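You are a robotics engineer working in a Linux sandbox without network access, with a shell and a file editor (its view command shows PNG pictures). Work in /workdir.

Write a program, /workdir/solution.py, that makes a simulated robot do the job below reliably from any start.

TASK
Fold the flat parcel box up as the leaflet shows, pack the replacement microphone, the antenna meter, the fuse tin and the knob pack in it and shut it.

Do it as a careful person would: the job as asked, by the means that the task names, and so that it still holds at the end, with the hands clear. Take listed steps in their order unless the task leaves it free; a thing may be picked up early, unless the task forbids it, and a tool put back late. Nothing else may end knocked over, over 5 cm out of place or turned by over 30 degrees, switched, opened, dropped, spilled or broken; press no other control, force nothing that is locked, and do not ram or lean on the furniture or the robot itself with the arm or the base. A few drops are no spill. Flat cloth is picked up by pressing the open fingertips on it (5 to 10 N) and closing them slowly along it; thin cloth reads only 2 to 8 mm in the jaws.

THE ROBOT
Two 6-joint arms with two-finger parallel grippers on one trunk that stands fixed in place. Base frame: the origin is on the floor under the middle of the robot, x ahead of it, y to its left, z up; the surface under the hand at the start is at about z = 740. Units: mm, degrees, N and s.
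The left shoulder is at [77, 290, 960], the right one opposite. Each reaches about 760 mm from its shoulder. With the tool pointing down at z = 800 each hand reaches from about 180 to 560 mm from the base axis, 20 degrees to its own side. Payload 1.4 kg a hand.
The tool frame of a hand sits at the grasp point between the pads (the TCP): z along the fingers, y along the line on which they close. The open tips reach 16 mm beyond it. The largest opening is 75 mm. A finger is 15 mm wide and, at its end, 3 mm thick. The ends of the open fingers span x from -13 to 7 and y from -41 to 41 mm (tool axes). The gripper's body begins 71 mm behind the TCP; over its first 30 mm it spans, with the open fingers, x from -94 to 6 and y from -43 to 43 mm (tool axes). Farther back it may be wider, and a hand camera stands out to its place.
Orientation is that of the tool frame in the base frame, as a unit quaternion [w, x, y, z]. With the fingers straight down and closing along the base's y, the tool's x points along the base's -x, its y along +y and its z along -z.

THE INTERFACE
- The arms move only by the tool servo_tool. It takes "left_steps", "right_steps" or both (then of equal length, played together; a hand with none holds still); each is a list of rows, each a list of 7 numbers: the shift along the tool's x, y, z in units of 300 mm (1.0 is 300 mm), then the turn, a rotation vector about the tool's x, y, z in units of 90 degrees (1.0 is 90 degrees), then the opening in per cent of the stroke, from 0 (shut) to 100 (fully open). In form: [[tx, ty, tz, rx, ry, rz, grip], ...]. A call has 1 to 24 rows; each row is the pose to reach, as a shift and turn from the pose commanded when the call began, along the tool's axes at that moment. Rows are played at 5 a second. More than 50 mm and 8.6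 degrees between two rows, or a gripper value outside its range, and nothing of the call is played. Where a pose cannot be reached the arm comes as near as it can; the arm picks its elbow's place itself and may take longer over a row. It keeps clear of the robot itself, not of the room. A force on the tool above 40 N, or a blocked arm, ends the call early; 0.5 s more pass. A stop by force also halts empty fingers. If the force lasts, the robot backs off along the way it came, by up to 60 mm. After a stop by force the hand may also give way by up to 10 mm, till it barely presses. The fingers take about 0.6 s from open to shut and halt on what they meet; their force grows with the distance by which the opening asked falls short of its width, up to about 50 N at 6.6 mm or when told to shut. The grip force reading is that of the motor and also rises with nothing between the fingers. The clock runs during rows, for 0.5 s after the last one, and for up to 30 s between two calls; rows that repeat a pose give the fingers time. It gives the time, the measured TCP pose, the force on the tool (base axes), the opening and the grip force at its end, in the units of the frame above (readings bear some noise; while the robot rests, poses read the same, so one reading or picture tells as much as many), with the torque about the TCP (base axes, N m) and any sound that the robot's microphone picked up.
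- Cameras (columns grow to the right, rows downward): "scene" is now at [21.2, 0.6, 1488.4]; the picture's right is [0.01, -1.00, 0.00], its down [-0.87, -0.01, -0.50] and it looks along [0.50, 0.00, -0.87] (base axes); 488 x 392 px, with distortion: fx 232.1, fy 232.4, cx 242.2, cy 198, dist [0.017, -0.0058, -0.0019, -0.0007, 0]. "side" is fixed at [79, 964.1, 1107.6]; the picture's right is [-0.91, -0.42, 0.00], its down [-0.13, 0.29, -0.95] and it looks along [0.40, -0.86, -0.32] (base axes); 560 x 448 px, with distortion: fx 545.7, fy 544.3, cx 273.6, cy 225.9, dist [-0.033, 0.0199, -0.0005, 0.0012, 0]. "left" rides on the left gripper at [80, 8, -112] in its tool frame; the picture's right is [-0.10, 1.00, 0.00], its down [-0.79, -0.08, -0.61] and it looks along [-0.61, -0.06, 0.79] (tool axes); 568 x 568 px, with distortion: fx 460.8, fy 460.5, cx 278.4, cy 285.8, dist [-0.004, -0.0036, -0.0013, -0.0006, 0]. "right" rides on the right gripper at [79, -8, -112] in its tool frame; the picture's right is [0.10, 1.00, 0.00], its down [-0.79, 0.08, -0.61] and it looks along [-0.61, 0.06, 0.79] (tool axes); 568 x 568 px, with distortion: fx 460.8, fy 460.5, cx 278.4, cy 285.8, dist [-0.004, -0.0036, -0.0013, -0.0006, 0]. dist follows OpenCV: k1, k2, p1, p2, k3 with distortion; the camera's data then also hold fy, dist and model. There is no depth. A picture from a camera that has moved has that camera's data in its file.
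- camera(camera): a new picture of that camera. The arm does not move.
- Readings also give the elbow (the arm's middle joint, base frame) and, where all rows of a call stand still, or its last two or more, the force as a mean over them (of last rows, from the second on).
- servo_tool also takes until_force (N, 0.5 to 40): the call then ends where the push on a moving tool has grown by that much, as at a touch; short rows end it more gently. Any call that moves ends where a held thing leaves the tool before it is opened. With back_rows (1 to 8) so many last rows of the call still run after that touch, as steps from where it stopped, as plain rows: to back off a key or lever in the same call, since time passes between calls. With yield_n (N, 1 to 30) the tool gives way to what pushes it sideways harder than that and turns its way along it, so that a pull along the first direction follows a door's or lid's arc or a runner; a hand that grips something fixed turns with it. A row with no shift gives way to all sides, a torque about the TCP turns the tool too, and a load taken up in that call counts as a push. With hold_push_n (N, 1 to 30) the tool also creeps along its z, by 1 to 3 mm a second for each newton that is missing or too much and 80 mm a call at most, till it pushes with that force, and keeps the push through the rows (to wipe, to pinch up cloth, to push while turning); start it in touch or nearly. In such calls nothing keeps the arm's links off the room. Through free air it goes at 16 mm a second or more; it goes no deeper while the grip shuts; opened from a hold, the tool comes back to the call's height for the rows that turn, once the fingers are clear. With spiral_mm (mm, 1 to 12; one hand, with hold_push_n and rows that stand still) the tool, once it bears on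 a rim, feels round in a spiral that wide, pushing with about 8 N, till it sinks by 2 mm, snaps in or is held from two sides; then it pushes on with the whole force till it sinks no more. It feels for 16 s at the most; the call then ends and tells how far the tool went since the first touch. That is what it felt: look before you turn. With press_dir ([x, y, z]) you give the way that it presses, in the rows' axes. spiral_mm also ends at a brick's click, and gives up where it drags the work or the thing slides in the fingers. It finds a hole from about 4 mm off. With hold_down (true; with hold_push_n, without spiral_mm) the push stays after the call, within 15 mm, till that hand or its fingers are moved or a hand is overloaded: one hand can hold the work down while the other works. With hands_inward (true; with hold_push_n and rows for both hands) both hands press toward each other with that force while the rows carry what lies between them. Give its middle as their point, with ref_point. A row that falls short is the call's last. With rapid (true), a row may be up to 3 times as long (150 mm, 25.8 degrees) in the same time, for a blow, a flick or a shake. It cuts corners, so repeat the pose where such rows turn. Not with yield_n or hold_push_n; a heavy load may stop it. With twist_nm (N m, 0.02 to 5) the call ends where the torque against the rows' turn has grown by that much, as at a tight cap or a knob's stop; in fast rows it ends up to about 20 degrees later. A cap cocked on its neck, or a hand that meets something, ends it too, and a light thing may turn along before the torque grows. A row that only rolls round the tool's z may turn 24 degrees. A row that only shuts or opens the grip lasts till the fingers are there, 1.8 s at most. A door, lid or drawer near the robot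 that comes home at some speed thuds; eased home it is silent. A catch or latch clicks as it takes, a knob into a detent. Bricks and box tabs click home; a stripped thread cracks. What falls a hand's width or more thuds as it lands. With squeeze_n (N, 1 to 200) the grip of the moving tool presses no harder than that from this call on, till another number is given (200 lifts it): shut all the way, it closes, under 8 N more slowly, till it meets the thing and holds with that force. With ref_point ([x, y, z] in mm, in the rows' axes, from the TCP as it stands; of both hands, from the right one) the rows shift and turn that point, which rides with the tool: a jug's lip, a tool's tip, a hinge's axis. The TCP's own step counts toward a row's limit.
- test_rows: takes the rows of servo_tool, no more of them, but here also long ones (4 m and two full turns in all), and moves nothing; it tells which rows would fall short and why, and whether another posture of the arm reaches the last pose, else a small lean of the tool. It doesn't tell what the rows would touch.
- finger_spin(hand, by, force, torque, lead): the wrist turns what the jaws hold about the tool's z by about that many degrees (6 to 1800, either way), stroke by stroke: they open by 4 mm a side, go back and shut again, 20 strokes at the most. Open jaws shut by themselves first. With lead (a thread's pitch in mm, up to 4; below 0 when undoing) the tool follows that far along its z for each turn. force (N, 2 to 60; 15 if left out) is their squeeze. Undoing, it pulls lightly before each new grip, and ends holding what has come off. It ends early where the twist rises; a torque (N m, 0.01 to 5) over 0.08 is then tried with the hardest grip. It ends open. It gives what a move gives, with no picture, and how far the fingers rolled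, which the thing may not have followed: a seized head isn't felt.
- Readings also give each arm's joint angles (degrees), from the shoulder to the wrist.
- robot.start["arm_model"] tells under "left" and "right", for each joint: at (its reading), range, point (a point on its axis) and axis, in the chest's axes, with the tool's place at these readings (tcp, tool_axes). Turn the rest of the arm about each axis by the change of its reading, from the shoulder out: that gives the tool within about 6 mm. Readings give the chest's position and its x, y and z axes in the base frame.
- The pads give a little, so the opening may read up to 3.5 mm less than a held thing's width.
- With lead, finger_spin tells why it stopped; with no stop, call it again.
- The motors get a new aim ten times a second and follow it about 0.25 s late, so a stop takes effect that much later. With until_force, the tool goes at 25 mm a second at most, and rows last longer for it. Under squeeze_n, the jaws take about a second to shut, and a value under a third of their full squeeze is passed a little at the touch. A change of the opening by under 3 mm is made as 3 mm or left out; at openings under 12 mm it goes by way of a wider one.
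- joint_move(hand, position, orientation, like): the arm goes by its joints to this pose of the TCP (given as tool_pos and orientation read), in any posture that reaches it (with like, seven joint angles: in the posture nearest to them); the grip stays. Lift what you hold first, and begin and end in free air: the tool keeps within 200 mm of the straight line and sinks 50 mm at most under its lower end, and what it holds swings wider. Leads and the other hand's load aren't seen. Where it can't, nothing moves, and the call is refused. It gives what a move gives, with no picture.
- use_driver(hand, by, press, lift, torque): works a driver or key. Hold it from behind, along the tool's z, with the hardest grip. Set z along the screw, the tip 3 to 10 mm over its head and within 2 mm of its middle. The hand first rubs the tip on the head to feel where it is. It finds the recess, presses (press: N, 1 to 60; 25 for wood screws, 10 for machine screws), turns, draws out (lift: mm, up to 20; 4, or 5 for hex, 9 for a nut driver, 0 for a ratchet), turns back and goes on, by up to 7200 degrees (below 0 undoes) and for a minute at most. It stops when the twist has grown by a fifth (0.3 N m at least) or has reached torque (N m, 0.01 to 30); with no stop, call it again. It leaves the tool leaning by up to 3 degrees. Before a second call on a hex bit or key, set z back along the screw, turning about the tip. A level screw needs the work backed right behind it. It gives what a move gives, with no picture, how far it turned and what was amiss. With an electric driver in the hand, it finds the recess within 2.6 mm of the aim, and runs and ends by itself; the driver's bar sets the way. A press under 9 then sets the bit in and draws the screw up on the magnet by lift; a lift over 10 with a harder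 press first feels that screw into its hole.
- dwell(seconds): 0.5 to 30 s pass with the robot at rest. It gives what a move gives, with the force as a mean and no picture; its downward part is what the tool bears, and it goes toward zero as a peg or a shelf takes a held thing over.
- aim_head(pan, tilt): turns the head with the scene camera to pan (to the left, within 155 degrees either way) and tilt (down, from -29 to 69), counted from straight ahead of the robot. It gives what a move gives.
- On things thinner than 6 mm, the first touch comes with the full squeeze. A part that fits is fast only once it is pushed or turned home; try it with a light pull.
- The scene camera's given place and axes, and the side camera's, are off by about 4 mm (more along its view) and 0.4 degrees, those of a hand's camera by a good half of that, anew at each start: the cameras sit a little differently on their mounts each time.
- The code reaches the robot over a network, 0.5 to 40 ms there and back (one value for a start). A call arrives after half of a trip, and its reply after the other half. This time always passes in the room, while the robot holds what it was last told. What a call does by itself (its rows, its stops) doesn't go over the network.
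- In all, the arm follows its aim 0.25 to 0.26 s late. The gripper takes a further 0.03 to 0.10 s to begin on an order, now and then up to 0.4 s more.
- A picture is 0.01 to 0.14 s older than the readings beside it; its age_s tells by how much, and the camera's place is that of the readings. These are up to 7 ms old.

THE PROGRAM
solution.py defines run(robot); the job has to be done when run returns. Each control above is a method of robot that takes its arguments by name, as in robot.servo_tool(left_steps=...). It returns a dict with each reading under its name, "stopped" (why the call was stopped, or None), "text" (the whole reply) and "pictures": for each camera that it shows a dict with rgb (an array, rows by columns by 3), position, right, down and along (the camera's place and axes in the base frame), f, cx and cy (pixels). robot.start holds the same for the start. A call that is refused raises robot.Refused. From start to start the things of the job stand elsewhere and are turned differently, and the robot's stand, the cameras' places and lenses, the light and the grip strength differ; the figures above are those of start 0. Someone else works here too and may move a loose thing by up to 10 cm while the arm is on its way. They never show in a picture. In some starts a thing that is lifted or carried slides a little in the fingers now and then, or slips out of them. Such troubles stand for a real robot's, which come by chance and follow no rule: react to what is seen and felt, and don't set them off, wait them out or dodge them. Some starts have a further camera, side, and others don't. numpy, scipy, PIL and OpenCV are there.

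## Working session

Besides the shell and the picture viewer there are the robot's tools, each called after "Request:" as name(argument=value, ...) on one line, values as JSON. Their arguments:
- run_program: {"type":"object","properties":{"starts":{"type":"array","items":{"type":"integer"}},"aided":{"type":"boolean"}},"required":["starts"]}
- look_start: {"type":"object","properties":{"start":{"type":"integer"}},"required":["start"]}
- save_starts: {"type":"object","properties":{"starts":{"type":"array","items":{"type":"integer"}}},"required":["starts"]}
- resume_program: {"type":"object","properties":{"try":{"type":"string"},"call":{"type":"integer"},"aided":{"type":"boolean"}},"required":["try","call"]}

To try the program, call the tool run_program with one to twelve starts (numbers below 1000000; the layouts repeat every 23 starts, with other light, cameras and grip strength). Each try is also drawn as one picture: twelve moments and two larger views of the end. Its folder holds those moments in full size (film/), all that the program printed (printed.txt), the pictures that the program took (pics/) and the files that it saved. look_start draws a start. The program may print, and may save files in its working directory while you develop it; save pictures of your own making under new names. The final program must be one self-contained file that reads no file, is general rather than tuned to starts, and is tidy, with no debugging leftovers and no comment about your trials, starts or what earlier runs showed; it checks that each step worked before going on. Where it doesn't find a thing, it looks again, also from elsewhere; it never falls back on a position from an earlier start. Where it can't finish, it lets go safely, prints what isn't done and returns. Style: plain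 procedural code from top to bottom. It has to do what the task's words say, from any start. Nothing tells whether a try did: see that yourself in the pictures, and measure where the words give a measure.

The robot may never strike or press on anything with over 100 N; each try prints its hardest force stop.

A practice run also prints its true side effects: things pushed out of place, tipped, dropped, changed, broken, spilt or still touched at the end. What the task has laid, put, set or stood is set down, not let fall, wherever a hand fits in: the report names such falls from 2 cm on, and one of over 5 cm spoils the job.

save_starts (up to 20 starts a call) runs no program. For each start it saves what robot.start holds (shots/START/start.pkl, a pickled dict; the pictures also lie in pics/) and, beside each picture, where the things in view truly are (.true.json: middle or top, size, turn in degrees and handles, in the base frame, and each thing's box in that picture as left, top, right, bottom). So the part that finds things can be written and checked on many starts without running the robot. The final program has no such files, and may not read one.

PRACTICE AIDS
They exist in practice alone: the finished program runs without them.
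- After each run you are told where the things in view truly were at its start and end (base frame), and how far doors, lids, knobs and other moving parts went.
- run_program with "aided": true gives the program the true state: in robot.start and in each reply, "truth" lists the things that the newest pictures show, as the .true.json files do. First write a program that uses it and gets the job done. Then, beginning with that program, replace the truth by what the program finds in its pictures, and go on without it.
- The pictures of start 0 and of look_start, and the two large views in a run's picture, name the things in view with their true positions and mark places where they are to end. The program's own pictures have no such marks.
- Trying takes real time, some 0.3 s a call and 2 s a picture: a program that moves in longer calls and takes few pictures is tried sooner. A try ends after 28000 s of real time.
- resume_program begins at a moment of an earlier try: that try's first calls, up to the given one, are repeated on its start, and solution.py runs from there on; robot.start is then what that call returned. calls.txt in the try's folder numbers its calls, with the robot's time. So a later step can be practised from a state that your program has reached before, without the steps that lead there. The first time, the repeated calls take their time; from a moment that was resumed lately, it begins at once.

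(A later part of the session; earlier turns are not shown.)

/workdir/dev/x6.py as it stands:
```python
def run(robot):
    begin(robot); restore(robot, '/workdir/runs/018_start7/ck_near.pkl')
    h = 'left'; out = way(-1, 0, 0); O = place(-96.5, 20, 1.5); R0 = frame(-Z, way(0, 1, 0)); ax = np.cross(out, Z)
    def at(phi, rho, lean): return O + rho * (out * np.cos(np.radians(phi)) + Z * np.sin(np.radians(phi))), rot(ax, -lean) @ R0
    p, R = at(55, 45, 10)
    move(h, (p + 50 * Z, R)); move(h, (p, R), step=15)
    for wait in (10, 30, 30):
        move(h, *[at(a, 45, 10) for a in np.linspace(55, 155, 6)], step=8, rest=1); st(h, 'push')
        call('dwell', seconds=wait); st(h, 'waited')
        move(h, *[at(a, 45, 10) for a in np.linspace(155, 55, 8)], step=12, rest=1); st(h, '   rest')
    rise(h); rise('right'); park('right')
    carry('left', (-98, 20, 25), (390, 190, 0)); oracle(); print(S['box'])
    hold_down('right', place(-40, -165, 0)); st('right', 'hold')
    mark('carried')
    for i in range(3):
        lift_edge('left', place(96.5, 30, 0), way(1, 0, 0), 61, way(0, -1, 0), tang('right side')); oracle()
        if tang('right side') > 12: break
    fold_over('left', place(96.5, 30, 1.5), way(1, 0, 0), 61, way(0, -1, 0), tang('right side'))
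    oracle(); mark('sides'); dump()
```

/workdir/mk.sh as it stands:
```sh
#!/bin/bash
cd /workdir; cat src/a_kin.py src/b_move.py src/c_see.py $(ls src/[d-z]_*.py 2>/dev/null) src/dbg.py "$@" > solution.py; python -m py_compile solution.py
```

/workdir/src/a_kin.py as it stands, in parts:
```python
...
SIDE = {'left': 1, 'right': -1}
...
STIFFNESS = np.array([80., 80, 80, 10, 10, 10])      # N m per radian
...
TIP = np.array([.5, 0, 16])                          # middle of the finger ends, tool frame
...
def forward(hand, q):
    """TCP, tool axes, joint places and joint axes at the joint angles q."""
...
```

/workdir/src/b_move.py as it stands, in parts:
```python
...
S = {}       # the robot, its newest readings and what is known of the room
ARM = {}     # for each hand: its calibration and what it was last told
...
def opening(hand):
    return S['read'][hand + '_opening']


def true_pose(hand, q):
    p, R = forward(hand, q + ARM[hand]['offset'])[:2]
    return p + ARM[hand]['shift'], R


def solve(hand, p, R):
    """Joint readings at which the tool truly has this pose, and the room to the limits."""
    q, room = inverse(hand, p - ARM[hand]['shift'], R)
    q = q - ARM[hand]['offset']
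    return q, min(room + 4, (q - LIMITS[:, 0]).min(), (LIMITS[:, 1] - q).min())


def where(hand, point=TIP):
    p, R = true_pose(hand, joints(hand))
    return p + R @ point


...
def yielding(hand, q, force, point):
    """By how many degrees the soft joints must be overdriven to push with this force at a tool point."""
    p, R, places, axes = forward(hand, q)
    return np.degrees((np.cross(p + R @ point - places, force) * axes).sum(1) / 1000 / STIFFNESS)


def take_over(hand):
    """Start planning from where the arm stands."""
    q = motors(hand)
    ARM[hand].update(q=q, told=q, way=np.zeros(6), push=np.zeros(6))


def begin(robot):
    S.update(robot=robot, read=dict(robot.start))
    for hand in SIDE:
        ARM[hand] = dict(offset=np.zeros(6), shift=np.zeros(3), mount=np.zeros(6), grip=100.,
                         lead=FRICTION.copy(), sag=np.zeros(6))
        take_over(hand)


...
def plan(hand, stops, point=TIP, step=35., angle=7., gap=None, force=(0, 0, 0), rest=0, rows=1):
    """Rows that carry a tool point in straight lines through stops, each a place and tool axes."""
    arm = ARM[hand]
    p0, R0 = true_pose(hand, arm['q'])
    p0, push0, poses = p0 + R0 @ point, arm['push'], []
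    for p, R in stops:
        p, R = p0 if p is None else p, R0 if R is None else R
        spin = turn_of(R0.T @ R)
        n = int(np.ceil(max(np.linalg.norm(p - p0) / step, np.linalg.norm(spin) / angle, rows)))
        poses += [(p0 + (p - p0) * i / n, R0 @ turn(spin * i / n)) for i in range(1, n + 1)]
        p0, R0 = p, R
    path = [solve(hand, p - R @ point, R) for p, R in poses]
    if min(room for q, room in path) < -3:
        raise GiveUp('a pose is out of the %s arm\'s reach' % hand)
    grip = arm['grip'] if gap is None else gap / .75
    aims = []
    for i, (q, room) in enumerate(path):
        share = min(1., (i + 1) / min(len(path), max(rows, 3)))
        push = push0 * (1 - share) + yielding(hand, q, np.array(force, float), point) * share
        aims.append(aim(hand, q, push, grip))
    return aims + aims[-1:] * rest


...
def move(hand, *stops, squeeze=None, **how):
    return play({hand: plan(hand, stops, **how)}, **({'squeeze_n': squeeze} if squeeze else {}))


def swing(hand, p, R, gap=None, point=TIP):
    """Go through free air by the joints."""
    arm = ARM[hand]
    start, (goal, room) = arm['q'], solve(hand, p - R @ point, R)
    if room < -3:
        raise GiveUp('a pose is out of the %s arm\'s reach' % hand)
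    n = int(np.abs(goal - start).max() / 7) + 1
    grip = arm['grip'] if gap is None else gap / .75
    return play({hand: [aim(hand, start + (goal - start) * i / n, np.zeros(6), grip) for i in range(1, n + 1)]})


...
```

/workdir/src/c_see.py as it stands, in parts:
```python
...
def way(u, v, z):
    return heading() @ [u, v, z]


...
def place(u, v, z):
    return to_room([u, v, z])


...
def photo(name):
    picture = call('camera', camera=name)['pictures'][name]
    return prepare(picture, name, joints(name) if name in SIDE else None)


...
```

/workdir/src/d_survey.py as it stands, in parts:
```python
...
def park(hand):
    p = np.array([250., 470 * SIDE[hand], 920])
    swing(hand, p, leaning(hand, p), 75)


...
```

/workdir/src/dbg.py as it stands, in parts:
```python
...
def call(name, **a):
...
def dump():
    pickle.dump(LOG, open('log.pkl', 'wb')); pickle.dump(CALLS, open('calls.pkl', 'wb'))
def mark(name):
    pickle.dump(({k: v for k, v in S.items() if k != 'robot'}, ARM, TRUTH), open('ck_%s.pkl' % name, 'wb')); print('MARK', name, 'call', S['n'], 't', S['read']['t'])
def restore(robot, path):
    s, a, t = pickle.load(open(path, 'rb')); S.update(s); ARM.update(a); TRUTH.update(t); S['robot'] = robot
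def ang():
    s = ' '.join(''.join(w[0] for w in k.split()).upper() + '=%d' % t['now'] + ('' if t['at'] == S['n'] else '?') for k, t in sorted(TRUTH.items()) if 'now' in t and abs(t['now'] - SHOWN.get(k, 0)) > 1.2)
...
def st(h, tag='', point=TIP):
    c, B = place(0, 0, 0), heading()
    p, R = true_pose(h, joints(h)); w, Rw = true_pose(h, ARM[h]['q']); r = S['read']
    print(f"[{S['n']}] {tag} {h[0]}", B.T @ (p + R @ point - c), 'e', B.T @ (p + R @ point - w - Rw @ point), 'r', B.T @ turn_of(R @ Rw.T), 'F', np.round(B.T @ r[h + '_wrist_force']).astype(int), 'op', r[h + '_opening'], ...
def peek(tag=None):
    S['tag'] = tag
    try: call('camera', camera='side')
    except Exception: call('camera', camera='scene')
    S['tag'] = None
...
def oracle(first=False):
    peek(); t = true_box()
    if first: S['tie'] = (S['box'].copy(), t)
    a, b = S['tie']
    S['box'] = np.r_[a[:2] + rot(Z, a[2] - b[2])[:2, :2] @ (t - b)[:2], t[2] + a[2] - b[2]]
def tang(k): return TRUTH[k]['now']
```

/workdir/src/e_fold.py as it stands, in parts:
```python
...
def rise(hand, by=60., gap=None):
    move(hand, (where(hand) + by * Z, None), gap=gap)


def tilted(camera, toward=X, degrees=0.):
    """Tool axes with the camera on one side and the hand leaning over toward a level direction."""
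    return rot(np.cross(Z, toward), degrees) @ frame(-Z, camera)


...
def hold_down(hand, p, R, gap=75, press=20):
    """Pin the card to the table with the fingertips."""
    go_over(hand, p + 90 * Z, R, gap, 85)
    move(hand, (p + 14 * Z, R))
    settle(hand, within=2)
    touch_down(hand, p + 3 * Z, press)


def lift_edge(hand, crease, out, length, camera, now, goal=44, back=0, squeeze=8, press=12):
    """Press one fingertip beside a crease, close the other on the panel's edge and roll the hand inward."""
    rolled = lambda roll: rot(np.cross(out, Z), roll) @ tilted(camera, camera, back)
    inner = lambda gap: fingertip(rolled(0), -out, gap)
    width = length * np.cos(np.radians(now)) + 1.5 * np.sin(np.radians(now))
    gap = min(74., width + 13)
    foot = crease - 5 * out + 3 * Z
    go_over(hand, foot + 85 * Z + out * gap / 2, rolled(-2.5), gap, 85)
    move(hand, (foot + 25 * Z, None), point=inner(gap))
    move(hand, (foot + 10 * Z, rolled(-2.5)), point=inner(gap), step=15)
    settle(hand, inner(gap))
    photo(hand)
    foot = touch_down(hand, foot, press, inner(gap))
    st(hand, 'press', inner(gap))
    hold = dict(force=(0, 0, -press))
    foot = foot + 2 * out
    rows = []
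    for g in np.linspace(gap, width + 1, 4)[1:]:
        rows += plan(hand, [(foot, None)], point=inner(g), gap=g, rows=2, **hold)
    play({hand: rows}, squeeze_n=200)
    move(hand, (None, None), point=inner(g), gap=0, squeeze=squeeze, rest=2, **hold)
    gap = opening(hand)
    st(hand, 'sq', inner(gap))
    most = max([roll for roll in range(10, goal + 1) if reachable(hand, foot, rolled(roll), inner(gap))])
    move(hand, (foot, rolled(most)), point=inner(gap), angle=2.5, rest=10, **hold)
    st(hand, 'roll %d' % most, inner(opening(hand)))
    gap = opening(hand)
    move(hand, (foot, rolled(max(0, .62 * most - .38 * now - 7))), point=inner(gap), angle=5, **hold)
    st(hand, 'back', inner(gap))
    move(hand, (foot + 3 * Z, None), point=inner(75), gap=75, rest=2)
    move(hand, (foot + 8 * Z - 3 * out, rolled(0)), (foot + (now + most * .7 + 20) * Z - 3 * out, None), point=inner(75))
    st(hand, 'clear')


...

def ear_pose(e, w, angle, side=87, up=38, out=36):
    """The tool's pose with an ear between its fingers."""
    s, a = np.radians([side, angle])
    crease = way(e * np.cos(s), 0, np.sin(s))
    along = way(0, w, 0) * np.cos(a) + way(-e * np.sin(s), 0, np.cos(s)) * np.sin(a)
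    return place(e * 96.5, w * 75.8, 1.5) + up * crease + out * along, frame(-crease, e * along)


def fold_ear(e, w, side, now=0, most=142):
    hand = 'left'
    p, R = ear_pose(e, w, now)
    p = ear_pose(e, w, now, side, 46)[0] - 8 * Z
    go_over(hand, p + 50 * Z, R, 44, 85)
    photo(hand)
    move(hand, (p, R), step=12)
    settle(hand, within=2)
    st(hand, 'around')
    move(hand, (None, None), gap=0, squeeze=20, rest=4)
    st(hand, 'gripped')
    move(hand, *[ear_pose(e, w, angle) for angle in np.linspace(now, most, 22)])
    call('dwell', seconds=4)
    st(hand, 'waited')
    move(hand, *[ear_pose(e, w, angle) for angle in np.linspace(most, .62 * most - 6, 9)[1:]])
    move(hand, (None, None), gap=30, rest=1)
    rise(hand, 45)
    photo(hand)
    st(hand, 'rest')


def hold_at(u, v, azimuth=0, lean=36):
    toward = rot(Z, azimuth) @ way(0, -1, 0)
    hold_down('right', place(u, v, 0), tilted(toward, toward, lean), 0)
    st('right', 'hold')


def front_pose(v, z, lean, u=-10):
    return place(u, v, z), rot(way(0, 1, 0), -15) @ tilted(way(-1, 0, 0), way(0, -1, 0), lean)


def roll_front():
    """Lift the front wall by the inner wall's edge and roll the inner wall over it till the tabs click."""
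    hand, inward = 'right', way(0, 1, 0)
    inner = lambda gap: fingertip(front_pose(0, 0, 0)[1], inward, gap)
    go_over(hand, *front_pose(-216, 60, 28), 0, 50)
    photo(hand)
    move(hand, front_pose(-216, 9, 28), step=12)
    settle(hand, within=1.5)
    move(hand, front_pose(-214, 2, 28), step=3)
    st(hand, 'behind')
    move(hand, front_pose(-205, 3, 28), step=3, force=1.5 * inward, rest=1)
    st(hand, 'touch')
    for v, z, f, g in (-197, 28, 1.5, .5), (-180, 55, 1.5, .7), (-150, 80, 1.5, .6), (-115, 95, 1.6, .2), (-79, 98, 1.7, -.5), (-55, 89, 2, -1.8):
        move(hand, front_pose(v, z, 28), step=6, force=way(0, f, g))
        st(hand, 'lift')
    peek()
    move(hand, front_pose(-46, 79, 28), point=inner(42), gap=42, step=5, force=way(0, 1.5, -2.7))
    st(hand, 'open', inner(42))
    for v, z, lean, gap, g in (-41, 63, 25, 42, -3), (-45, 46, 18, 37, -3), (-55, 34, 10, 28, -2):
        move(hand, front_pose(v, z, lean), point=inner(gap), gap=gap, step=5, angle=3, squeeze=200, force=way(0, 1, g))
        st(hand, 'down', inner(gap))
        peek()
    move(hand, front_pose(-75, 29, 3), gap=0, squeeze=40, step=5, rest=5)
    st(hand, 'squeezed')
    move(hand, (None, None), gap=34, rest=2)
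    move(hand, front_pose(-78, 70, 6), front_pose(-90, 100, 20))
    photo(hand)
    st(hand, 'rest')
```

View /workdir/runs/026_start7/pics/473_side.png

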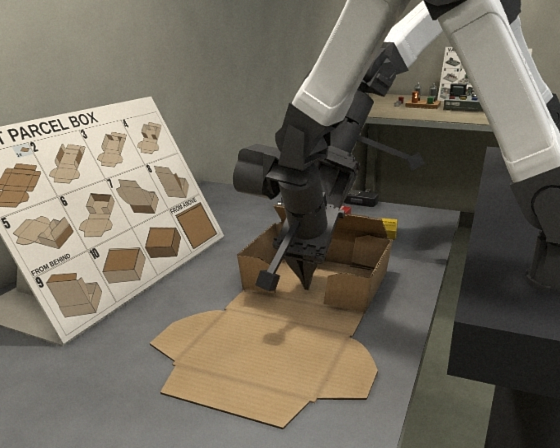

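```bash
cd /workdir && python - <<'E'
import re
s=open('src/b_move.py').read()
s=s.replace("ARM[hand].update(q=q, told=q, way=np.zeros(6), push=np.zeros(6))","ARM[hand].update(q=q, told=q, way=np.zeros(6), push=np.zeros(6), force=np.zeros(3))")
s=s.replace("""    aims = []
    for i, (q, room) in enumerate(path):
        share = min(1., (i + 1) / min(len(path), max(rows, 3)))
        push = push0 * (1 - share) + yielding(hand, q, np.array(force, float), point) * share
""","""    aims, arm['force'] = [], np.array(force, float)
    for i, (q, room) in enumerate(path):
        share = min(1., (i + 1) / min(len(path), max(rows, 3)))
        push = push0 * (1 - share) + yielding(hand, q, arm['force'], point) * share
""")
s=s.replace('''def swing(hand''','''def steer(hand, stop, point=TIP, most=6., **how):
    """A short move against a springy load: what the arm falls short by raises the push of the next one."""
    arm = ARM[hand]
    move(hand, stop, point=point, force=arm['force'], **how)
    p, R = true_pose(hand, arm['q'])
    miss = p + R @ point - where(hand, point)
    p, R, places, axes = forward(hand, arm['q'])
    levers = np.cross(axes, p + R @ point - places)
    give = levers.T @ (levers / STIFFNESS[:, None]) / 1000
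    force = arm['force'] + .7 * np.linalg.solve(give + np.eye(3) * .7, miss)
    arm['force'] = force * min(1., most / max(np.linalg.norm(force), 1e-9))
    return miss


def swing(hand''')
open('src/b_move.py','w').write(s)
s=open('src/e_fold.py').read()
i=s.index("    move(hand, front_pose(-205, 3, 28), step=3")
s=s[:i]+'''    move(hand, front_pose(-205, 3, 28), step=3, force=inward, rest=1)
    st(hand, 'touch')
    for v, z in (-202, 14), (-196, 28), (-180, 53), (-150, 78), (-118, 95), (-85, 101), (-65, 100):
        steer(hand, front_pose(v, z, 28), step=6)
        st(hand, 'lift')

    def on_inner(angle, d=40.):
        a, b = np.radians([max(0, angle - 20) / 2, angle])
        return (-79 + 6.5 * np.sin(a) + d * np.sin(b) - 1.5 * np.cos(b),
                62.7 + 6.5 * np.cos(a) + d * np.cos(b) + 1.5 * np.sin(b))

    for angle, lean, gap in ((46, 28, 0), (46, 28, 66), (60, 28, 66), (75, 26, 66), (90, 24, 62), (90, 24, 53),
                             (105, 20, 50), (120, 15, 45), (135, 10, 39), (150, 6, 31), (160, 3, 24)):
        steer(hand, front_pose(*on_inner(angle), lean), point=inner(gap), gap=gap, step=5, angle=3, squeeze=200)
        st(hand, 'down %d' % angle, inner(gap))
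        if angle in (90, 120, 150): peek()
    move(hand, front_pose(-75, 26, 1), gap=0, squeeze=40, step=5, rest=5)
    st(hand, 'squeezed')
    move(hand, (None, None), gap=34, rest=2)
    move(hand, front_pose(-78, 70, 6), front_pose(-90, 100, 20))
    photo(hand)
    st(hand, 'rest')
'''
open('src/e_fold.py','w').write(s)
s=open('src/dbg.py').read()
s=s.replace("ARM.update(a); TRUTH.update(t); S['robot'] = robot","ARM.update(a); TRUTH.update(t); S['robot'] = robot\n    for h in SIDE: ARM[h].setdefault('force', np.zeros(3))")
s=s.replace("""'F', np.round(B.T @ r[h + '_wrist_force']).astype(int),""","""'f', B.T @ ARM[h]['force'],""")
open('src/dbg.py','w').write(s)
E
cat > dev/x12.py <<'E'
def run(robot):
    begin(robot); restore(robot, '/workdir/runs/026_start7/ck_held.pkl')
    try:
        roll_front(); oracle()
        mark('front')
    finally: dump()
E
./mk.sh dev/x12.py
```

```text
(no output)
```

Request:
resume_program(try="026_start7", call=404, aided=true)

```text
start 7: the program ran to its end; ended at 652 s after 38 calls; force stops 0; side effects: pz box is still touched; picture: runs/027_start7/film.png
truly, at the start (base frame, mm): flat parcel box middle [440.0, 136.0, 741.0], turned 7.0 degrees; replacement microphone middle [419.0, -250.0, 752.0], turned -96.0 degrees; flat parcel box inside top [440.0, 138.0, 743.0], turned 7.0 degrees; antenna meter middle [541.0, -155.0, 751.0], turned 112.0 degrees; fuse tin middle [448.0, -146.0, 749.0], turned 87.0 degrees; knob pack middle [325.0, -83.0, 750.0], turned -172.0 degrees; flat parcel box left side middle [314.0, 121.0, 741.0], turned to 0.0 degrees (shut 90.0, open 0.0); flat parcel box left front ear middle [326.0, 17.0, 741.0], turned to -0.0 degrees (shut 90.0, open 0.0); flat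 parcel box left back ear middle [302.0, 226.0, 741.0], turned to 0.0 degrees (shut 90.0, open 0.0); flat parcel box inner wall middle [461.0, -40.0, 741.0], turned to -0.0 degrees (shut 90.0, open 0.0); flat parcel box front wall middle [453.0, 27.0, 741.0], turned to -0.0 degrees (shut 90.0, open 0.0); flat parcel box back wall middle [427.0, 245.0, 741.0], turned to -0.0 degrees (shut 90.0, open 0.0); flat parcel box wall top middle [457.0, -7.0, 741.0], turned to -0.0 degrees (shut 90.0, open 0.0); flat parcel box left lid wing middle [300.0, 339.0, 741.0], turned to 0.0 degrees (shut 90.0, open 0.0); flat parcel box right side middle [566.0, 151.0, 741.0], turned to -0.0 degrees (shut 90.0, open 0.0); flat parcel box lid middle [415.0, 349.0, 741.0], turned to 0.0 degrees (shut 90.0, open 0.0)
truly, at the end (base frame, mm): flat parcel box middle [387.0, 174.0, 741.0], turned 0.0 degrees; replacement microphone middle [419.0, -250.0, 752.0], turned -96.0 degrees; flat parcel box inside top [387.0, 176.0, 743.0], turned 0.0 degrees; antenna meter middle [541.0, -155.0, 751.0], turned 112.0 degrees; fuse tin middle [448.0, -146.0, 749.0], turned 87.0 degrees; knob pack middle [325.0, -83.0, 750.0], turned -172.0 degrees; flat parcel box back wall middle [388.0, 284.0, 741.0], turned to 0.1 degrees (shut 90.0, open 0.0); flat parcel box right back ear middle [457.0, 254.0, 774.0], turned to 81.0 degrees (shut 90.0, open 0.0); flat parcel box left back ear middle [319.0, 255.0, 772.0], turned to 81.1 degrees (shut 90.0, open 0.0); flat parcel box left front ear middle [318.0, 94.0, 773.0], turned to 81.0 degrees (shut 90.0, open 0.0); flat parcel box right side middle [486.0, 173.0, 772.0], turned to 85.6 degrees (shut 90.0, open 0.0); flat parcel box left side middle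 [290.0, 175.0, 772.0], turned to 88.9 degrees (shut 90.0, open 0.0); flat parcel box front wall middle [386.0, 64.0, 741.0], turned to -0.0 degrees (shut 90.0, open 0.0); flat parcel box right front ear middle [456.0, 93.0, 774.0], turned to 80.5 degrees (shut 90.0, open 0.0); flat parcel box wall top middle [386.0, 30.0, 742.0], turned to 1.0 degrees (shut 90.0, open 0.0); flat parcel box inner wall middle [386.0, -2.0, 750.0], turned to 14.5 degrees (shut 90.0, open 0.0)
truly, parts that move: flat parcel box left side turns from 90 (shut) to 0 (open) degrees: 0 at the start, 0 to 148.4 on the way, 88.9 at the end; flat parcel box left front ear turns from 90 (shut) to 0 (open) degrees: -0 at the start, -28 to 141.1 on the way, 81 at the end; flat parcel box left back ear turns from 90 (shut) to 0 (open) degrees: 0 at the start, -28.4 to 141.7 on the way, 81.1 at the end; flat parcel box inner wall turns from 90 (shut) to 0 (open) degrees: -0 at the start, -0.1 to 31.7 on the way, 14.5 at the end; flat parcel box front wall turns from 90 (shut) to 0 (open) degrees: -0 at the start, -1.6 to 0.8 on the way, -0 at the end; flat parcel box back wall turns from 90 (shut) to 0 (open) degrees: -0 at the start, -1.2 to 0.1 on the way, 0.1 at the end; flat parcel box wall top turns from 90 (shut) to 0 (open) degrees: -0 at the start, -3.7 to 10.5 on the way, 1 at the end; flat parcel box left lid wing turns from 90 (shut) to 0 (open) degrees: 0 at the start, 0 to 0.1 on the way, 0.1 at the end
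 e [2.8 6.3 4.7] r [ 1.1 -0.8  0.7] f [-0.7  0.8 -0.4] op 0.0 37.7  box [387, 174, 741] 0 0 
[418] lift r [ -11.1 -177.8   53. ] e [-1.1  2.2 -0. ] r [0.8 0.1 0.7] f [-0.6  0.4 -0.1] op 0.0 37.5  box [387, 174, 741] 0 0 
[419] lift r [ -10.5 -149.3   78.8] e [-0.5  0.7  0.8] r [0.3 0.1 0.4] f [-0.5  0.4 -0.2] op 0.0 38.2  box [387, 174, 741] 0 0 
[420] lift r [  -9.4 -117.8   97.5] e [0.6 0.2 2.5] r [ 0.5 -0.1  0.5] f [-0.5  0.6 -0.7] op 0.0 37.5  box [387, 174, 741] 0 0 
[421] lift r [-11.1 -85.  101.1] e [-1.1 -0.   0.1] r [ 0.3 -0.   0.5] f [-0.3  0.7 -0.8] op 0.0 37.9  box [387, 174, 741] 0 0 
[422] lift r [ -9.7 -65.2 101.6] e [ 0.3 -0.2  1.6] r [0.2 0.2 0.2] f [-0.3  0.9 -1.1] op 0.0 37.1  box [387, 174, 741] 0 0 
[423] down 46 r [-10.8 -50.4  98.1] e [-0.8 -0.6  0.2] r [0.1 0.2 0.3] f [-0.2  1.  -1.2] op 0.0 38.2  box [387, 174, 741] 0 0 
[424] down 46 r [-11.7 -51.4  89.6] e [-1.7 -1.6 -8.3] r [-0.9  0.9 -0.2] f [-0.3  0.4 -0.1] op 66.1 0.0  box [387, 174, 741] 0 0 ROOM 17
[425] down 60 r [ -6.6 -42.   95. ] e [3.4 0.9 4.9] r [ 0.5 -0.5  0.1] f [-0.5  0.7 -0.7] op 66.1 0.0  box [387, 174, 741] 0 0 ROOM 37
[426] down 75 r [-10.9 -37.4  82.2] e [-0.9  0.3  2. ] r [ 0.6 -0.1  0.4] f [-0.3  0.9 -1. ] op 66.1 0.0  box [387, 174, 741] 0 0 ROOM 32
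[427] down 90 r [-11.3 -35.7  70.2] e [-1.3 -0.4  0.6] r [0.2 0.1 0.3] f [-0.1  1.1 -1.2] op 61.9 0.1  box [387, 174, 741] 0 0 ROOM 30
[429] down 90 r [ -9.3 -34.5  70.9] e [0.7 0.7 1.4] r [ 0.2 -0.3  0.3] f [-0.2  1.1 -1.4] op 52.8 0.0  box [387, 174, 741] 0 0 ROOM 27
[431] down 105 r [-10.  -33.5  59.5] e [-0.  2.  1.] r [ 0.6 -0.2  0.6] f [-0.2  0.9 -1.3] op 50.0 0.0  box [387, 174, 741] 0 0 ROOM 30
[432] down 120 r [ -9.1 -35.2  50.3] e [0.9 3.5 2.1] r [ 1.  -0.1  0.6] f [-0.2  0.6 -1.3] op 45.1 0.0  box [387, 174, 741] 0 0 ROOM 26
[434] down 135 r [ -9.7 -42.3  40. ] e [0.3 1.9 1. ] r [0.9 0.1 0.5] f [-0.2  0.4 -1.4] op 38.8 0.0  box [387, 174, 741] 0 0 ROOM 25
[435] down 150 r [ -9.9 -51.6  31.5] e [ 0.1  0.2 -0.1] r [0.5 0.2 0.4] f [-0.2  0.4 -1.3] op 31.1 0.0  box [387, 174, 741] 0 0 ROOM 27
[437] down 160 r [ -8.4 -56.1  28.3] e [1.6 1.7 0.5] r [0.6 0.3 0.2] f [-0.4  0.2 -1.3] op 24.1 0.1  box [387, 174, 741] 0 0 ROOM 24
[438] squeezed r [ -5.5 -74.8  30.4] e [4.5 0.2 4.4] r [ 0.6 -0.6 -0.1] f [0. 0. 0.] op 0.0 34.7  box [387, 174, 741] 0 0 ROOM 25
[441] rest r [ -8.5 -95.5  97.4] e [ 1.5 -5.5 -2.6] r [-1.5  0.1 -1.1] f [0. 0. 0.] op 33.9 0.1  box [387, 174, 741] 0 0 ROOM 26
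MARK front call 442 t 651.5
```

```bash
cd /workdir && head -8 runs/027_start7/printed.txt; ls runs/027_start7/pics
```

```text
[414] behind r [  -6.7 -214.6    4.1] e [ 3.3 -0.6  2.1] r [ 0.2 -0.4 -0.1] f [0. 0. 0.] op 0.0 37.3 IW=10 LBE=81 LFE=81 LS=88 RBE=81 RFE=80 RS=85 WT=-1 box [387, 174, 741] 0 0 
[415] touch r [  -3.7 -206.1    5.8] e [ 6.3 -1.1  2.8] r [ 0.8 -0.8  0.1] f [-0.  1.  0.] op 0.0 37.1  box [387, 174, 741] 0 0 
[416] lift r [  -2.8 -204.3   15.3] e [ 7.2 -2.3  1.3] r [ 0.  -1.  -0.6] f [-0.6  1.5 -0.2] op 0.0 37.5 IW=13 WT=0 box [387, 174, 741] 0 0 
[417] lift r [  -7.2 -189.7   32.7] e [2.8 6.3 4.7] r [ 1.1 -0.8  0.7] f [-0.7  0.8 -0.4] op 0.0 37.7  box [387, 174, 741] 0 0 
[418] lift r [ -11.1 -177.8   53. ] e [-1.1  2.2 -0. ] r [0.8 0.1 0.7] f [-0.6  0.4 -0.1] op 0.0 37.5  box [387, 174, 741] 0 0 
[419] lift r [ -10.5 -149.3   78.8] e [-0.5  0.7  0.8] r [0.3 0.1 0.4] f [-0.5  0.4 -0.2] op 0.0 38.2  box [387, 174, 741] 0 0 
[420] lift r [  -9.4 -117.8   97.5] e [0.6 0.2 2.5] r [ 0.5 -0.1  0.5] f [-0.5  0.6 -0.7] op 0.0 37.5  box [387, 174, 741] 0 0 
[421] lift r [-11.1 -85.  101.1] e [-1.1 -0.   0.1] r [ 0.3 -0.   0.5] f [-0.3  0.7 -0.8] op 0.0 37.9  box [387, 174, 741] 0 0 
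461_right.json
461_right.png
483_side.json
483_side.png
485_side.json
485_side.png
488_side.json
488_side.png
491_side.json
491_side.png
496_right.json
496_right.png
497_side.json
497_side.png
```

```bash
cd /workdir && python - <<'E'
s=open('src/e_fold.py').read()
a=s.index("    move(hand, front_pose(-205, 3, 28), step=3")
b=s.index("    def on_inner")
s=s[:a]+'''    move(hand, front_pose(-205, 2, 28), step=3, force=2 * inward, rest=1)
    st(hand, 'touch')
    for v, z in (-202, 6), (-198, 14), (-192, 28), (-178, 50):
        move(hand, front_pose(v, z, 28), step=3, force=way(0, 1.8, .3))
        st(hand, 'lift')
    for v, z in (-150, 76), (-118, 93), (-85, 100), (-65, 100):
        steer(hand, front_pose(v, z, 28), step=6)
        st(hand, 'lift')

'''+s[b:]
s=s.replace("((46, 28, 0), (46, 28, 66), (60,","((46, 28, 0), (46, 28, 16), (46, 28, 32), (46, 28, 48), (46, 28, 66), (60,")
open('src/e_fold.py','w').write(s)
E
./mk.sh dev/x12.py
```

```text
(no output)
```

Request:
resume_program(try="026_start7", call=404, aided=true)

```text
start 7: the program ran to its end; ended at 657 s after 42 calls; force stops 0; side effects: pz box is still touched; picture: runs/028_start7/film.png
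truly, at the start (base frame, mm): flat parcel box middle [440.0, 136.0, 741.0], turned 7.0 degrees; replacement microphone middle [419.0, -250.0, 752.0], turned -96.0 degrees; flat parcel box inside top [440.0, 138.0, 743.0], turned 7.0 degrees; antenna meter middle [541.0, -155.0, 751.0], turned 112.0 degrees; fuse tin middle [448.0, -146.0, 749.0], turned 87.0 degrees; knob pack middle [325.0, -83.0, 750.0], turned -172.0 degrees; flat parcel box left side middle [314.0, 121.0, 741.0], turned to 0.0 degrees (shut 90.0, open 0.0); flat parcel box left front ear middle [326.0, 17.0, 741.0], turned to -0.0 degrees (shut 90.0, open 0.0); flat parcel box left back ear middle [302.0, 226.0, 741.0], turned to 0.0 degrees (shut 90.0, open 0.0); flat parcel box inner wall middle [461.0, -40.0, 741.0], turned to -0.0 degrees (shut 90.0, open 0.0); flat parcel box front wall middle [453.0, 27.0, 741.0], turned to -0.0 degrees (shut 90.0, open 0.0); flat parcel box back wall middle [427.0, 245.0, 741.0], turned to -0.0 degrees (shut 90.0, open 0.0); flat parcel box wall top middle [457.0, -7.0, 741.0], turned to -0.0 degrees (shut 90.0, open 0.0); flat parcel box left lid wing middle [300.0, 339.0, 741.0], turned to 0.0 degrees (shut 90.0, open 0.0); flat parcel box right side middle [566.0, 151.0, 741.0], turned to -0.0 degrees (shut 90.0, open 0.0); flat parcel box lid middle [415.0, 349.0, 741.0], turned to 0.0 degrees (shut 90.0, open 0.0)
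truly, at the end (base frame, mm): flat parcel box middle [387.0, 174.0, 741.0], turned 0.0 degrees; replacement microphone middle [419.0, -250.0, 752.0], turned -96.0 degrees; flat parcel box inside top [387.0, 176.0, 743.0], turned 0.0 degrees; antenna meter middle [541.0, -155.0, 751.0], turned 112.0 degrees; fuse tin middle [448.0, -146.0, 749.0], turned 87.0 degrees; knob pack middle [325.0, -83.0, 750.0], turned -172.0 degrees; flat parcel box inner wall middle [386.0, 75.0, 817.0], turned to 66.7 degrees (shut 90.0, open 0.0); flat parcel box wall top middle [386.0, 56.0, 792.0], turned to 14.5 degrees (shut 90.0, open 0.0); flat parcel box back wall middle [388.0, 284.0, 742.0], turned to 0.2 degrees (shut 90.0, open 0.0); flat parcel box right back ear middle [457.0, 254.0, 774.0], turned to 81.0 degrees (shut 90.0, open 0.0); flat parcel box left back ear middle [318.0, 255.0, 774.0], turned to 81.1 degrees (shut 90.0, open 0.0); flat parcel box front wall middle [386.0, 76.0, 765.0], turned to 51.2 degrees (shut 90.0, open 0.0); flat parcel box left front ear middle [317.0, 96.0, 774.0], turned to 84.1 degrees (shut 90.0, open 0.0); flat parcel box right side middle [486.0, 174.0, 772.0], turned to 85.6 degrees (shut 90.0, open 0.0); flat parcel box left side middle [288.0, 175.0, 772.0], turned to 86.0 degrees (shut 90.0, open 0.0); flat parcel box right front ear middle [456.0, 95.0, 774.0], turned to 83.8 degrees (shut 90.0, open 0.0)
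truly, parts that move: flat parcel box left side turns from 90 (shut) to 0 (open) degrees: 0 at the start, 0 to 89 on the way, 86 at the end; flat parcel box left front ear turns from 90 (shut) to 0 (open) degrees: -0 at the start, -0 to 91.6 on the way, 84.1 at the end; flat parcel box left back ear turns from 90 (shut) to 0 (open) degrees: 0 at the start, 0 to 81.2 on the way, 81.1 at the end; flat parcel box inner wall turns from 90 (shut) to 0 (open) degrees: -0 at the start, -0 to 117.8 on the way, 66.7 at the end; flat parcel box front wall turns from 90 (shut) to 0 (open) degrees: -0 at the start, -0 to 90.6 on the way, 51.2 at the end; flat parcel box back wall turns from 90 (shut) to 0 (open) degrees: -0 at the start, -0 to 0.2 on the way, 0.2 at the end; flat parcel box wall top turns from 90 (shut) to 0 (open) degrees: -0 at the start, -1.6 to 35.3 on the way, 14.5 at the end; flat parcel box left lid wing turns from 90 (shut) to 0 (open) degrees: 0 at the start, 0 to 0 on the way, 0 at the end
7 -62.1 103.2] e [-1.7  2.9  3.2] r [1.1 0.4 0.9] f [-0.5  2.4 -1.6] op 0.0 38.2 FW=84 LFE=88 RFE=88 box [387, 174, 741] 0 0 
[424] down 46 r [-11.2 -50.4  98.9] e [-1.2 -0.6  1. ] r [0.5 0.3 0.5] f [-0.4  2.6 -1.9] op 0.0 37.7 FW=90 LFE=90 RFE=90 box [387, 174, 741] 0 0 
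[425] down 46 r [-10.9 -43.8  99.9] e [-0.9  6.   2. ] r [ 1.1 -0.1  0.4] f [-0.4  1.8 -1.6] op 16.1 0.0 IW=43 WT=10 box [387, 174, 741] 0 0 
[426] down 46 r [-12.6 -40.8 103.6] e [-2.6  9.   5.7] r [ 1.7 -0.5  0.7] f [-0.1  0.8 -1.7] op 32.2 0.6  box [387, 174, 741] 0 0 
[427] down 46 r [ -9.5 -43.3 104.3] e [0.5 6.5 6.4] r [ 1.4 -0.7  0.1] f [-0.   0.2 -2. ] op 48.3 0.9 RFE=89 box [387, 174, 741] 0 0 
[428] down 46 r [ -8.  -47.5 101.5] e [2.  2.3 3.6] r [ 0.4 -0.7 -0.5] f [-0.1  0.1 -2.3] op 66.1 0.6 IW=41 WT=8 box [387, 174, 741] 0 0 
[429] down 60 r [ -7.8 -42.7  93.2] e [2.2 0.2 3. ] r [-0.1 -0.6  0.1] f [-0.2  0.4 -2.7] op 66.1 0.1 IW=47 RFE=91 WT=11 box [387, 174, 741] 0 0 ROOM 37
[430] down 75 r [ -8.2 -39.1  84.3] e [ 1.8 -1.3  4.1] r [0.4 0.2 0.4] f [-0.2  1.1 -3.5] op 66.1 0.4 IW=57 WT=13 box [387, 174, 741] 0 0 ROOM 32
[431] down 90 r [ -8.  -36.8  72.5] e [ 2.  -1.5  3. ] r [ 0.4 -0.   0.2] f [-0.2  1.7 -4.1] op 62.3 0.3 IW=75 box [387, 174, 741] 0 0 ROOM 30
[433] down 90 r [ -8.3 -37.1  69.7] e [ 1.7 -1.8  0.2] r [-0.1  0.2  0.1] f [-0.3  2.  -4.3] op 53.2 0.2 IW=82 WT=11 box [387, 174, 741] 0 0 ROOM 27
[435] down 105 r [ -8.7 -33.8  59.9] e [1.3 1.8 1.3] r [ 0.5 -0.1  0.2] f [-0.4  1.8 -4.3] op 50.4 0.1 IW=96 box [387, 174, 741] 0 0 ROOM 30
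[436] down 120 r [ -8.2 -36.   52.9] e [1.8 2.6 4.7] r [ 0.9 -0.2  0.5] f [-0.4  1.9 -4.8] op 46.2 0.1 IW=106 WT=10 box [387, 174, 741] 0 0 ROOM 26
[438] down 135 r [ -8.6 -39.9  47. ] e [1.4 4.3 8. ] r [1.8 0.3 0.9] f [-0.2  1.9 -5.7] op 40.2 5.3 IW=112 WT=12 box [387, 174, 741] 0 0 ROOM 25
[439] down 150 r [ -6.9 -46.1  44.4] e [ 3.1  5.7 12.8] r [2.3 0.5 0.8] f [-0.   1.7 -5.8] op 34.6 29.6 IW=114 RFE=89 WT=17 box [387, 174, 741] 0 0 ROOM 27
[441] down 160 r [ -6.3 -52.   41.8] e [ 3.7  5.8 14. ] r [2.  0.5 0.4] f [ 0.1  1.4 -5.8] op 29.7 43.0 IW=115 RS=84 WT=23 box [387, 174, 741] 0 0 ROOM 24
[442] squeezed r [ -4.1 -69.1  42.4] e [ 5.9  5.9 16.4] r [ 2.8 -0.1 -0.9] f [0. 0. 0.] op 20.6 35.6 IW=117 LS=85 RS=85 WT=35 box [387, 174, 741] 0 0 ROOM 25
[445] rest r [ -7.7 -89.6  99.7] e [ 2.3  0.4 -0.3] r [ 0.2 -0.3 -0. ] f [0. 0. 0.] op 34.6 0.0 FW=51 IW=66 LFE=84 RFE=83 WT=14 box [387, 174, 741] 0 0 ROOM 26
MARK front call 446 t 657.4
```

```bash
cd /workdir && head -12 runs/028_start7/printed.txt; ls runs/028_start7/pics; python - <<'E'
from PIL import Image
import glob
fs=sorted(glob.glob('runs/028_start7/pics/*_side.png'))
ims=[Image.open(f).crop((220,150,420,330)).resize((600,540),Image.LANCZOS) for f in fs[1:5]]
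o=Image.new('RGB',(1200,1080))
for i,m in enumerate(ims): o.paste(m,((i%2)*600,(i//2)*540))
o.save('v/a.png')
E
```

```text
[414] behind r [  -6.7 -214.6    4.1] e [ 3.3 -0.6  2.1] r [ 0.2 -0.4 -0.1] f [0. 0. 0.] op 0.0 37.3 IW=10 LBE=81 LFE=81 LS=88 RBE=81 RFE=80 RS=85 WT=-1 box [387, 174, 741] 0 0 
[415] touch r [  -3.  -205.6    6.5] e [ 7.  -0.6  4.5] r [ 0.9 -1.1  0.1] f [-0.  2.  0.] op 0.0 37.1  box [387, 174, 741] 0 0 
[416] lift r [  -2.3 -205.4    7.8] e [ 7.7 -3.4  1.8] r [ 0.1 -1.  -0.7] f [0.  1.8 0.3] op 0.0 37.5 IW=9 box [387, 174, 741] 0 0 
[417] lift r [  -3.  -204.5   13.7] e [ 7.  -6.5 -0.3] r [-0.7 -0.9 -1. ] f [0.  1.8 0.3] op 0.0 37.7 IW=13 WT=0 box [387, 174, 741] 0 0 
[418] lift r [  -2.6 -200.8   26.5] e [ 7.4 -8.8 -1.5] r [-1.2 -0.9 -1.2] f [0.  1.8 0.3] op 0.0 37.5 FW=1 IW=18 WT=3 box [387, 174, 741] 0 0 
[419] lift r [  -1.9 -188.1   49.5] e [  8.1 -10.1  -0.5] r [-1.5 -1.1 -1.3] f [0.  1.8 0.3] op 0.0 37.3 FW=6 IW=28 WT=10 box [387, 174, 741] 0 0 
[420] lift r [  -1.4 -155.2   77.3] e [ 8.6 -5.2  1.3] r [-0.5 -1.3 -1. ] f [-0.7  2.7 -0.1] op 0.0 37.6 FW=17 IW=47 WT=14 box [387, 174, 741] 0 0 
[421] lift r [  -3.2 -112.9  101.5] e [6.8 5.1 8.5] r [ 1.8 -1.6  0. ] f [-1.   2.6 -0.9] op 0.0 37.9 FW=44 IW=48 LFE=82 LS=85 RS=84 WT=12 box [387, 174, 741] 0 0 
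[422] lift r [-11.2 -81.9 103.3] e [-1.2  3.1  3.3] r [ 1.  -0.   0.6] f [-0.8  2.5 -1.3] op 0.0 37.1 FW=72 IW=37 LFE=86 LS=84 RFE=86 RS=82 WT=7 box [387, 174, 741] 0 0 
[423] lift r [-11.7 -62.1 103.2] e [-1.7  2.9  3.2] r [1.1 0.4 0.9] f [-0.5  2.4 -1.6] op 0.0 38.2 FW=84 LFE=88 RFE=88 box [387, 174, 741] 0 0 
[424] down 46 r [-11.2 -50.4  98.9] e [-1.2 -0.6  1. ] r [0.5 0.3 0.5] f [-0.4  2.6 -1.9] op 0.0 37.7 FW=90 LFE=90 RFE=90 box [387, 174, 741] 0 0 
[425] down 46 r [-10.9 -43.8  99.9] e [-0.9  6.   2. ] r [ 1.1 -0.1  0.4] f [-0.4  1.8 -1.6] op 16.1 0.0 IW=43 WT=10 box [387, 174, 741] 0 0 
462_right.json
462_right.png
488_side.json
488_side.png
490_side.json
490_side.png
493_side.json
493_side.png
496_side.json
496_side.png
501_right.json
501_right.png
502_side.json
502_side.png
```

View /workdir/v/a.png

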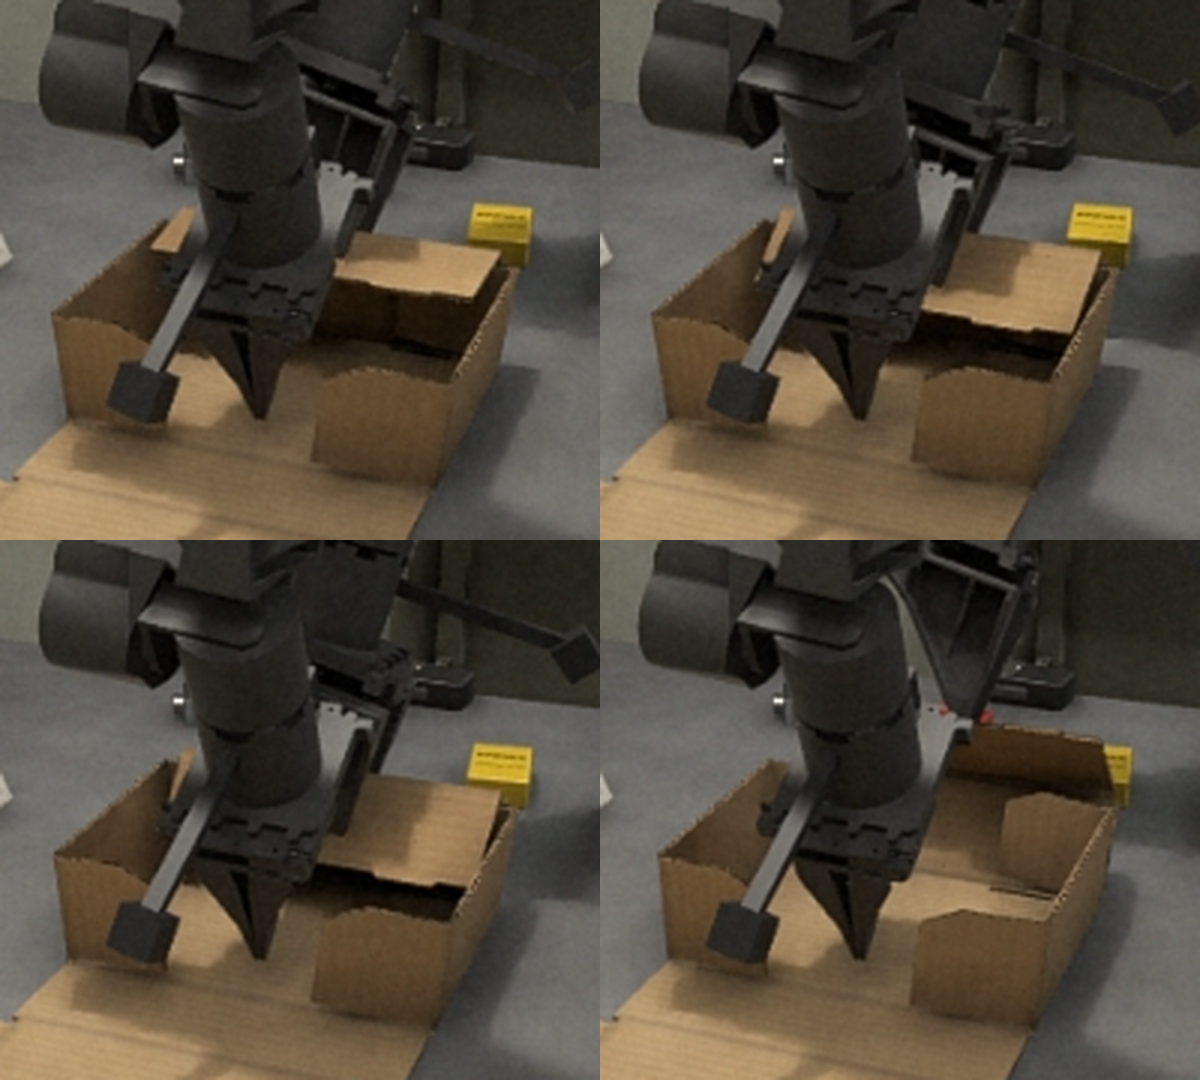

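```bash
cd /workdir && python - <<'E'
s=open('src/e_fold.py').read()
s=s.replace("def lift_edge(hand, crease, out, length, camera, now, goal=44, back=0, squeeze=8, press=12):","def lift_edge(hand, crease, out, length, camera, now, goal=44, back=0, squeeze=8, press=12, inset=5, slide=2):")
s=s.replace("gap = min(74., width + 13)\n    foot = crease - 5 * out","gap = min(75., width + 13)\n    foot = crease - inset * out")
s=s.replace("foot = foot + 2 * out\n","foot = foot + slide * out\n")
s=s.replace("np.linspace(gap, width + 1, 4)[1:]:\n        rows += plan(hand, [(foot, None)], point=inner(g), gap=g, rows=2, **hold)","np.linspace(gap, width + inset - 3, max(2, int((gap - width - inset + 3) / 3.2) + 1))[1:]:\n        rows += plan(hand, [(foot, None)], point=inner(g), gap=g, rows=2, **hold)")
s=s.replace("""    move(hand, (foot, rolled(most)), point=inner(gap), angle=2.5, rest=10, **hold)
""","""    for r in (10, 20, 30):
        if r < most:
            move(hand, (foot, rolled(r)), point=inner(gap), angle=2.5, **hold); st(hand, 'roll %d' % r, inner(opening(hand)))
    move(hand, (foot, rolled(most)), point=inner(gap), angle=2.5, rest=10, **hold)
""")
s=s.replace("def ear_pose(e, w, angle, side=87, up=38, out=36):","def ear_pose(e, w, angle, side=87, up=44, out=38):")
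s=s.replace("def fold_ear(e, w, side, now=0, most=142):","def fold_ear(e, w, side, now=0, most=153, wait=4):")
s=s.replace("p = ear_pose(e, w, now, side, 46)[0] - 8 * Z","p = ear_pose(e, w, now, side, 50)[0] - 6 * Z")
s=s.replace("call('dwell', seconds=4)","call('dwell', seconds=wait)")
s=s.replace("a, b = np.radians([max(0, angle - 20) / 2, angle])","a, b = np.radians([min(angle - 10, 90), angle])")
open('src/e_fold.py','w').write(s)
E
cat > dev/x13.py <<'E'
def run(robot):
    begin(robot); restore(robot, '/workdir/runs/026_start7/ck_sides.pkl')
    try:
        rise('left', 30); swing('left', place(0, 90, 130), tilted(way(0, 1, 0)))
        rise('right', 40); hold_at(80, -197, 20, 40)
        fold_ear(-1, -1, tang('left side')); oracle()
        swing('left', place(0, 40, 130), tilted(way(0, 1, 0)))
        rise('right', 40); hold_at(-60, -192, -30)
        fold_ear(1, -1, tang('right side'), wait=25); oracle()
        fold_ear(-1, 1, tang('left side'), wait=.5); oracle()
        fold_ear(1, 1, tang('right side'), wait=10); oracle()
        mark('ears')
        rise('right', 60); park('right')
        for _ in range(3):
            now = tang('inner wall') + tang('wall top')
            if now > 9: break
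            lift_edge('left', place(-22, -140.2, 0), way(0, -1, 0), 65.3, way(-1, 0, 0), now, goal=40, back=12, inset=4, slide=0, press=18, squeeze=6); oracle()
        hold_down('left', place(0, 35, 0), tilted(way(0, 1, 0), way(0, 1, 0), 30), 0); st('left', 'hold')
        mark('held')
        roll_front(); oracle()
        mark('front')
    finally: dump()
E
./mk.sh dev/x13.py
```

```text
(no output)
```

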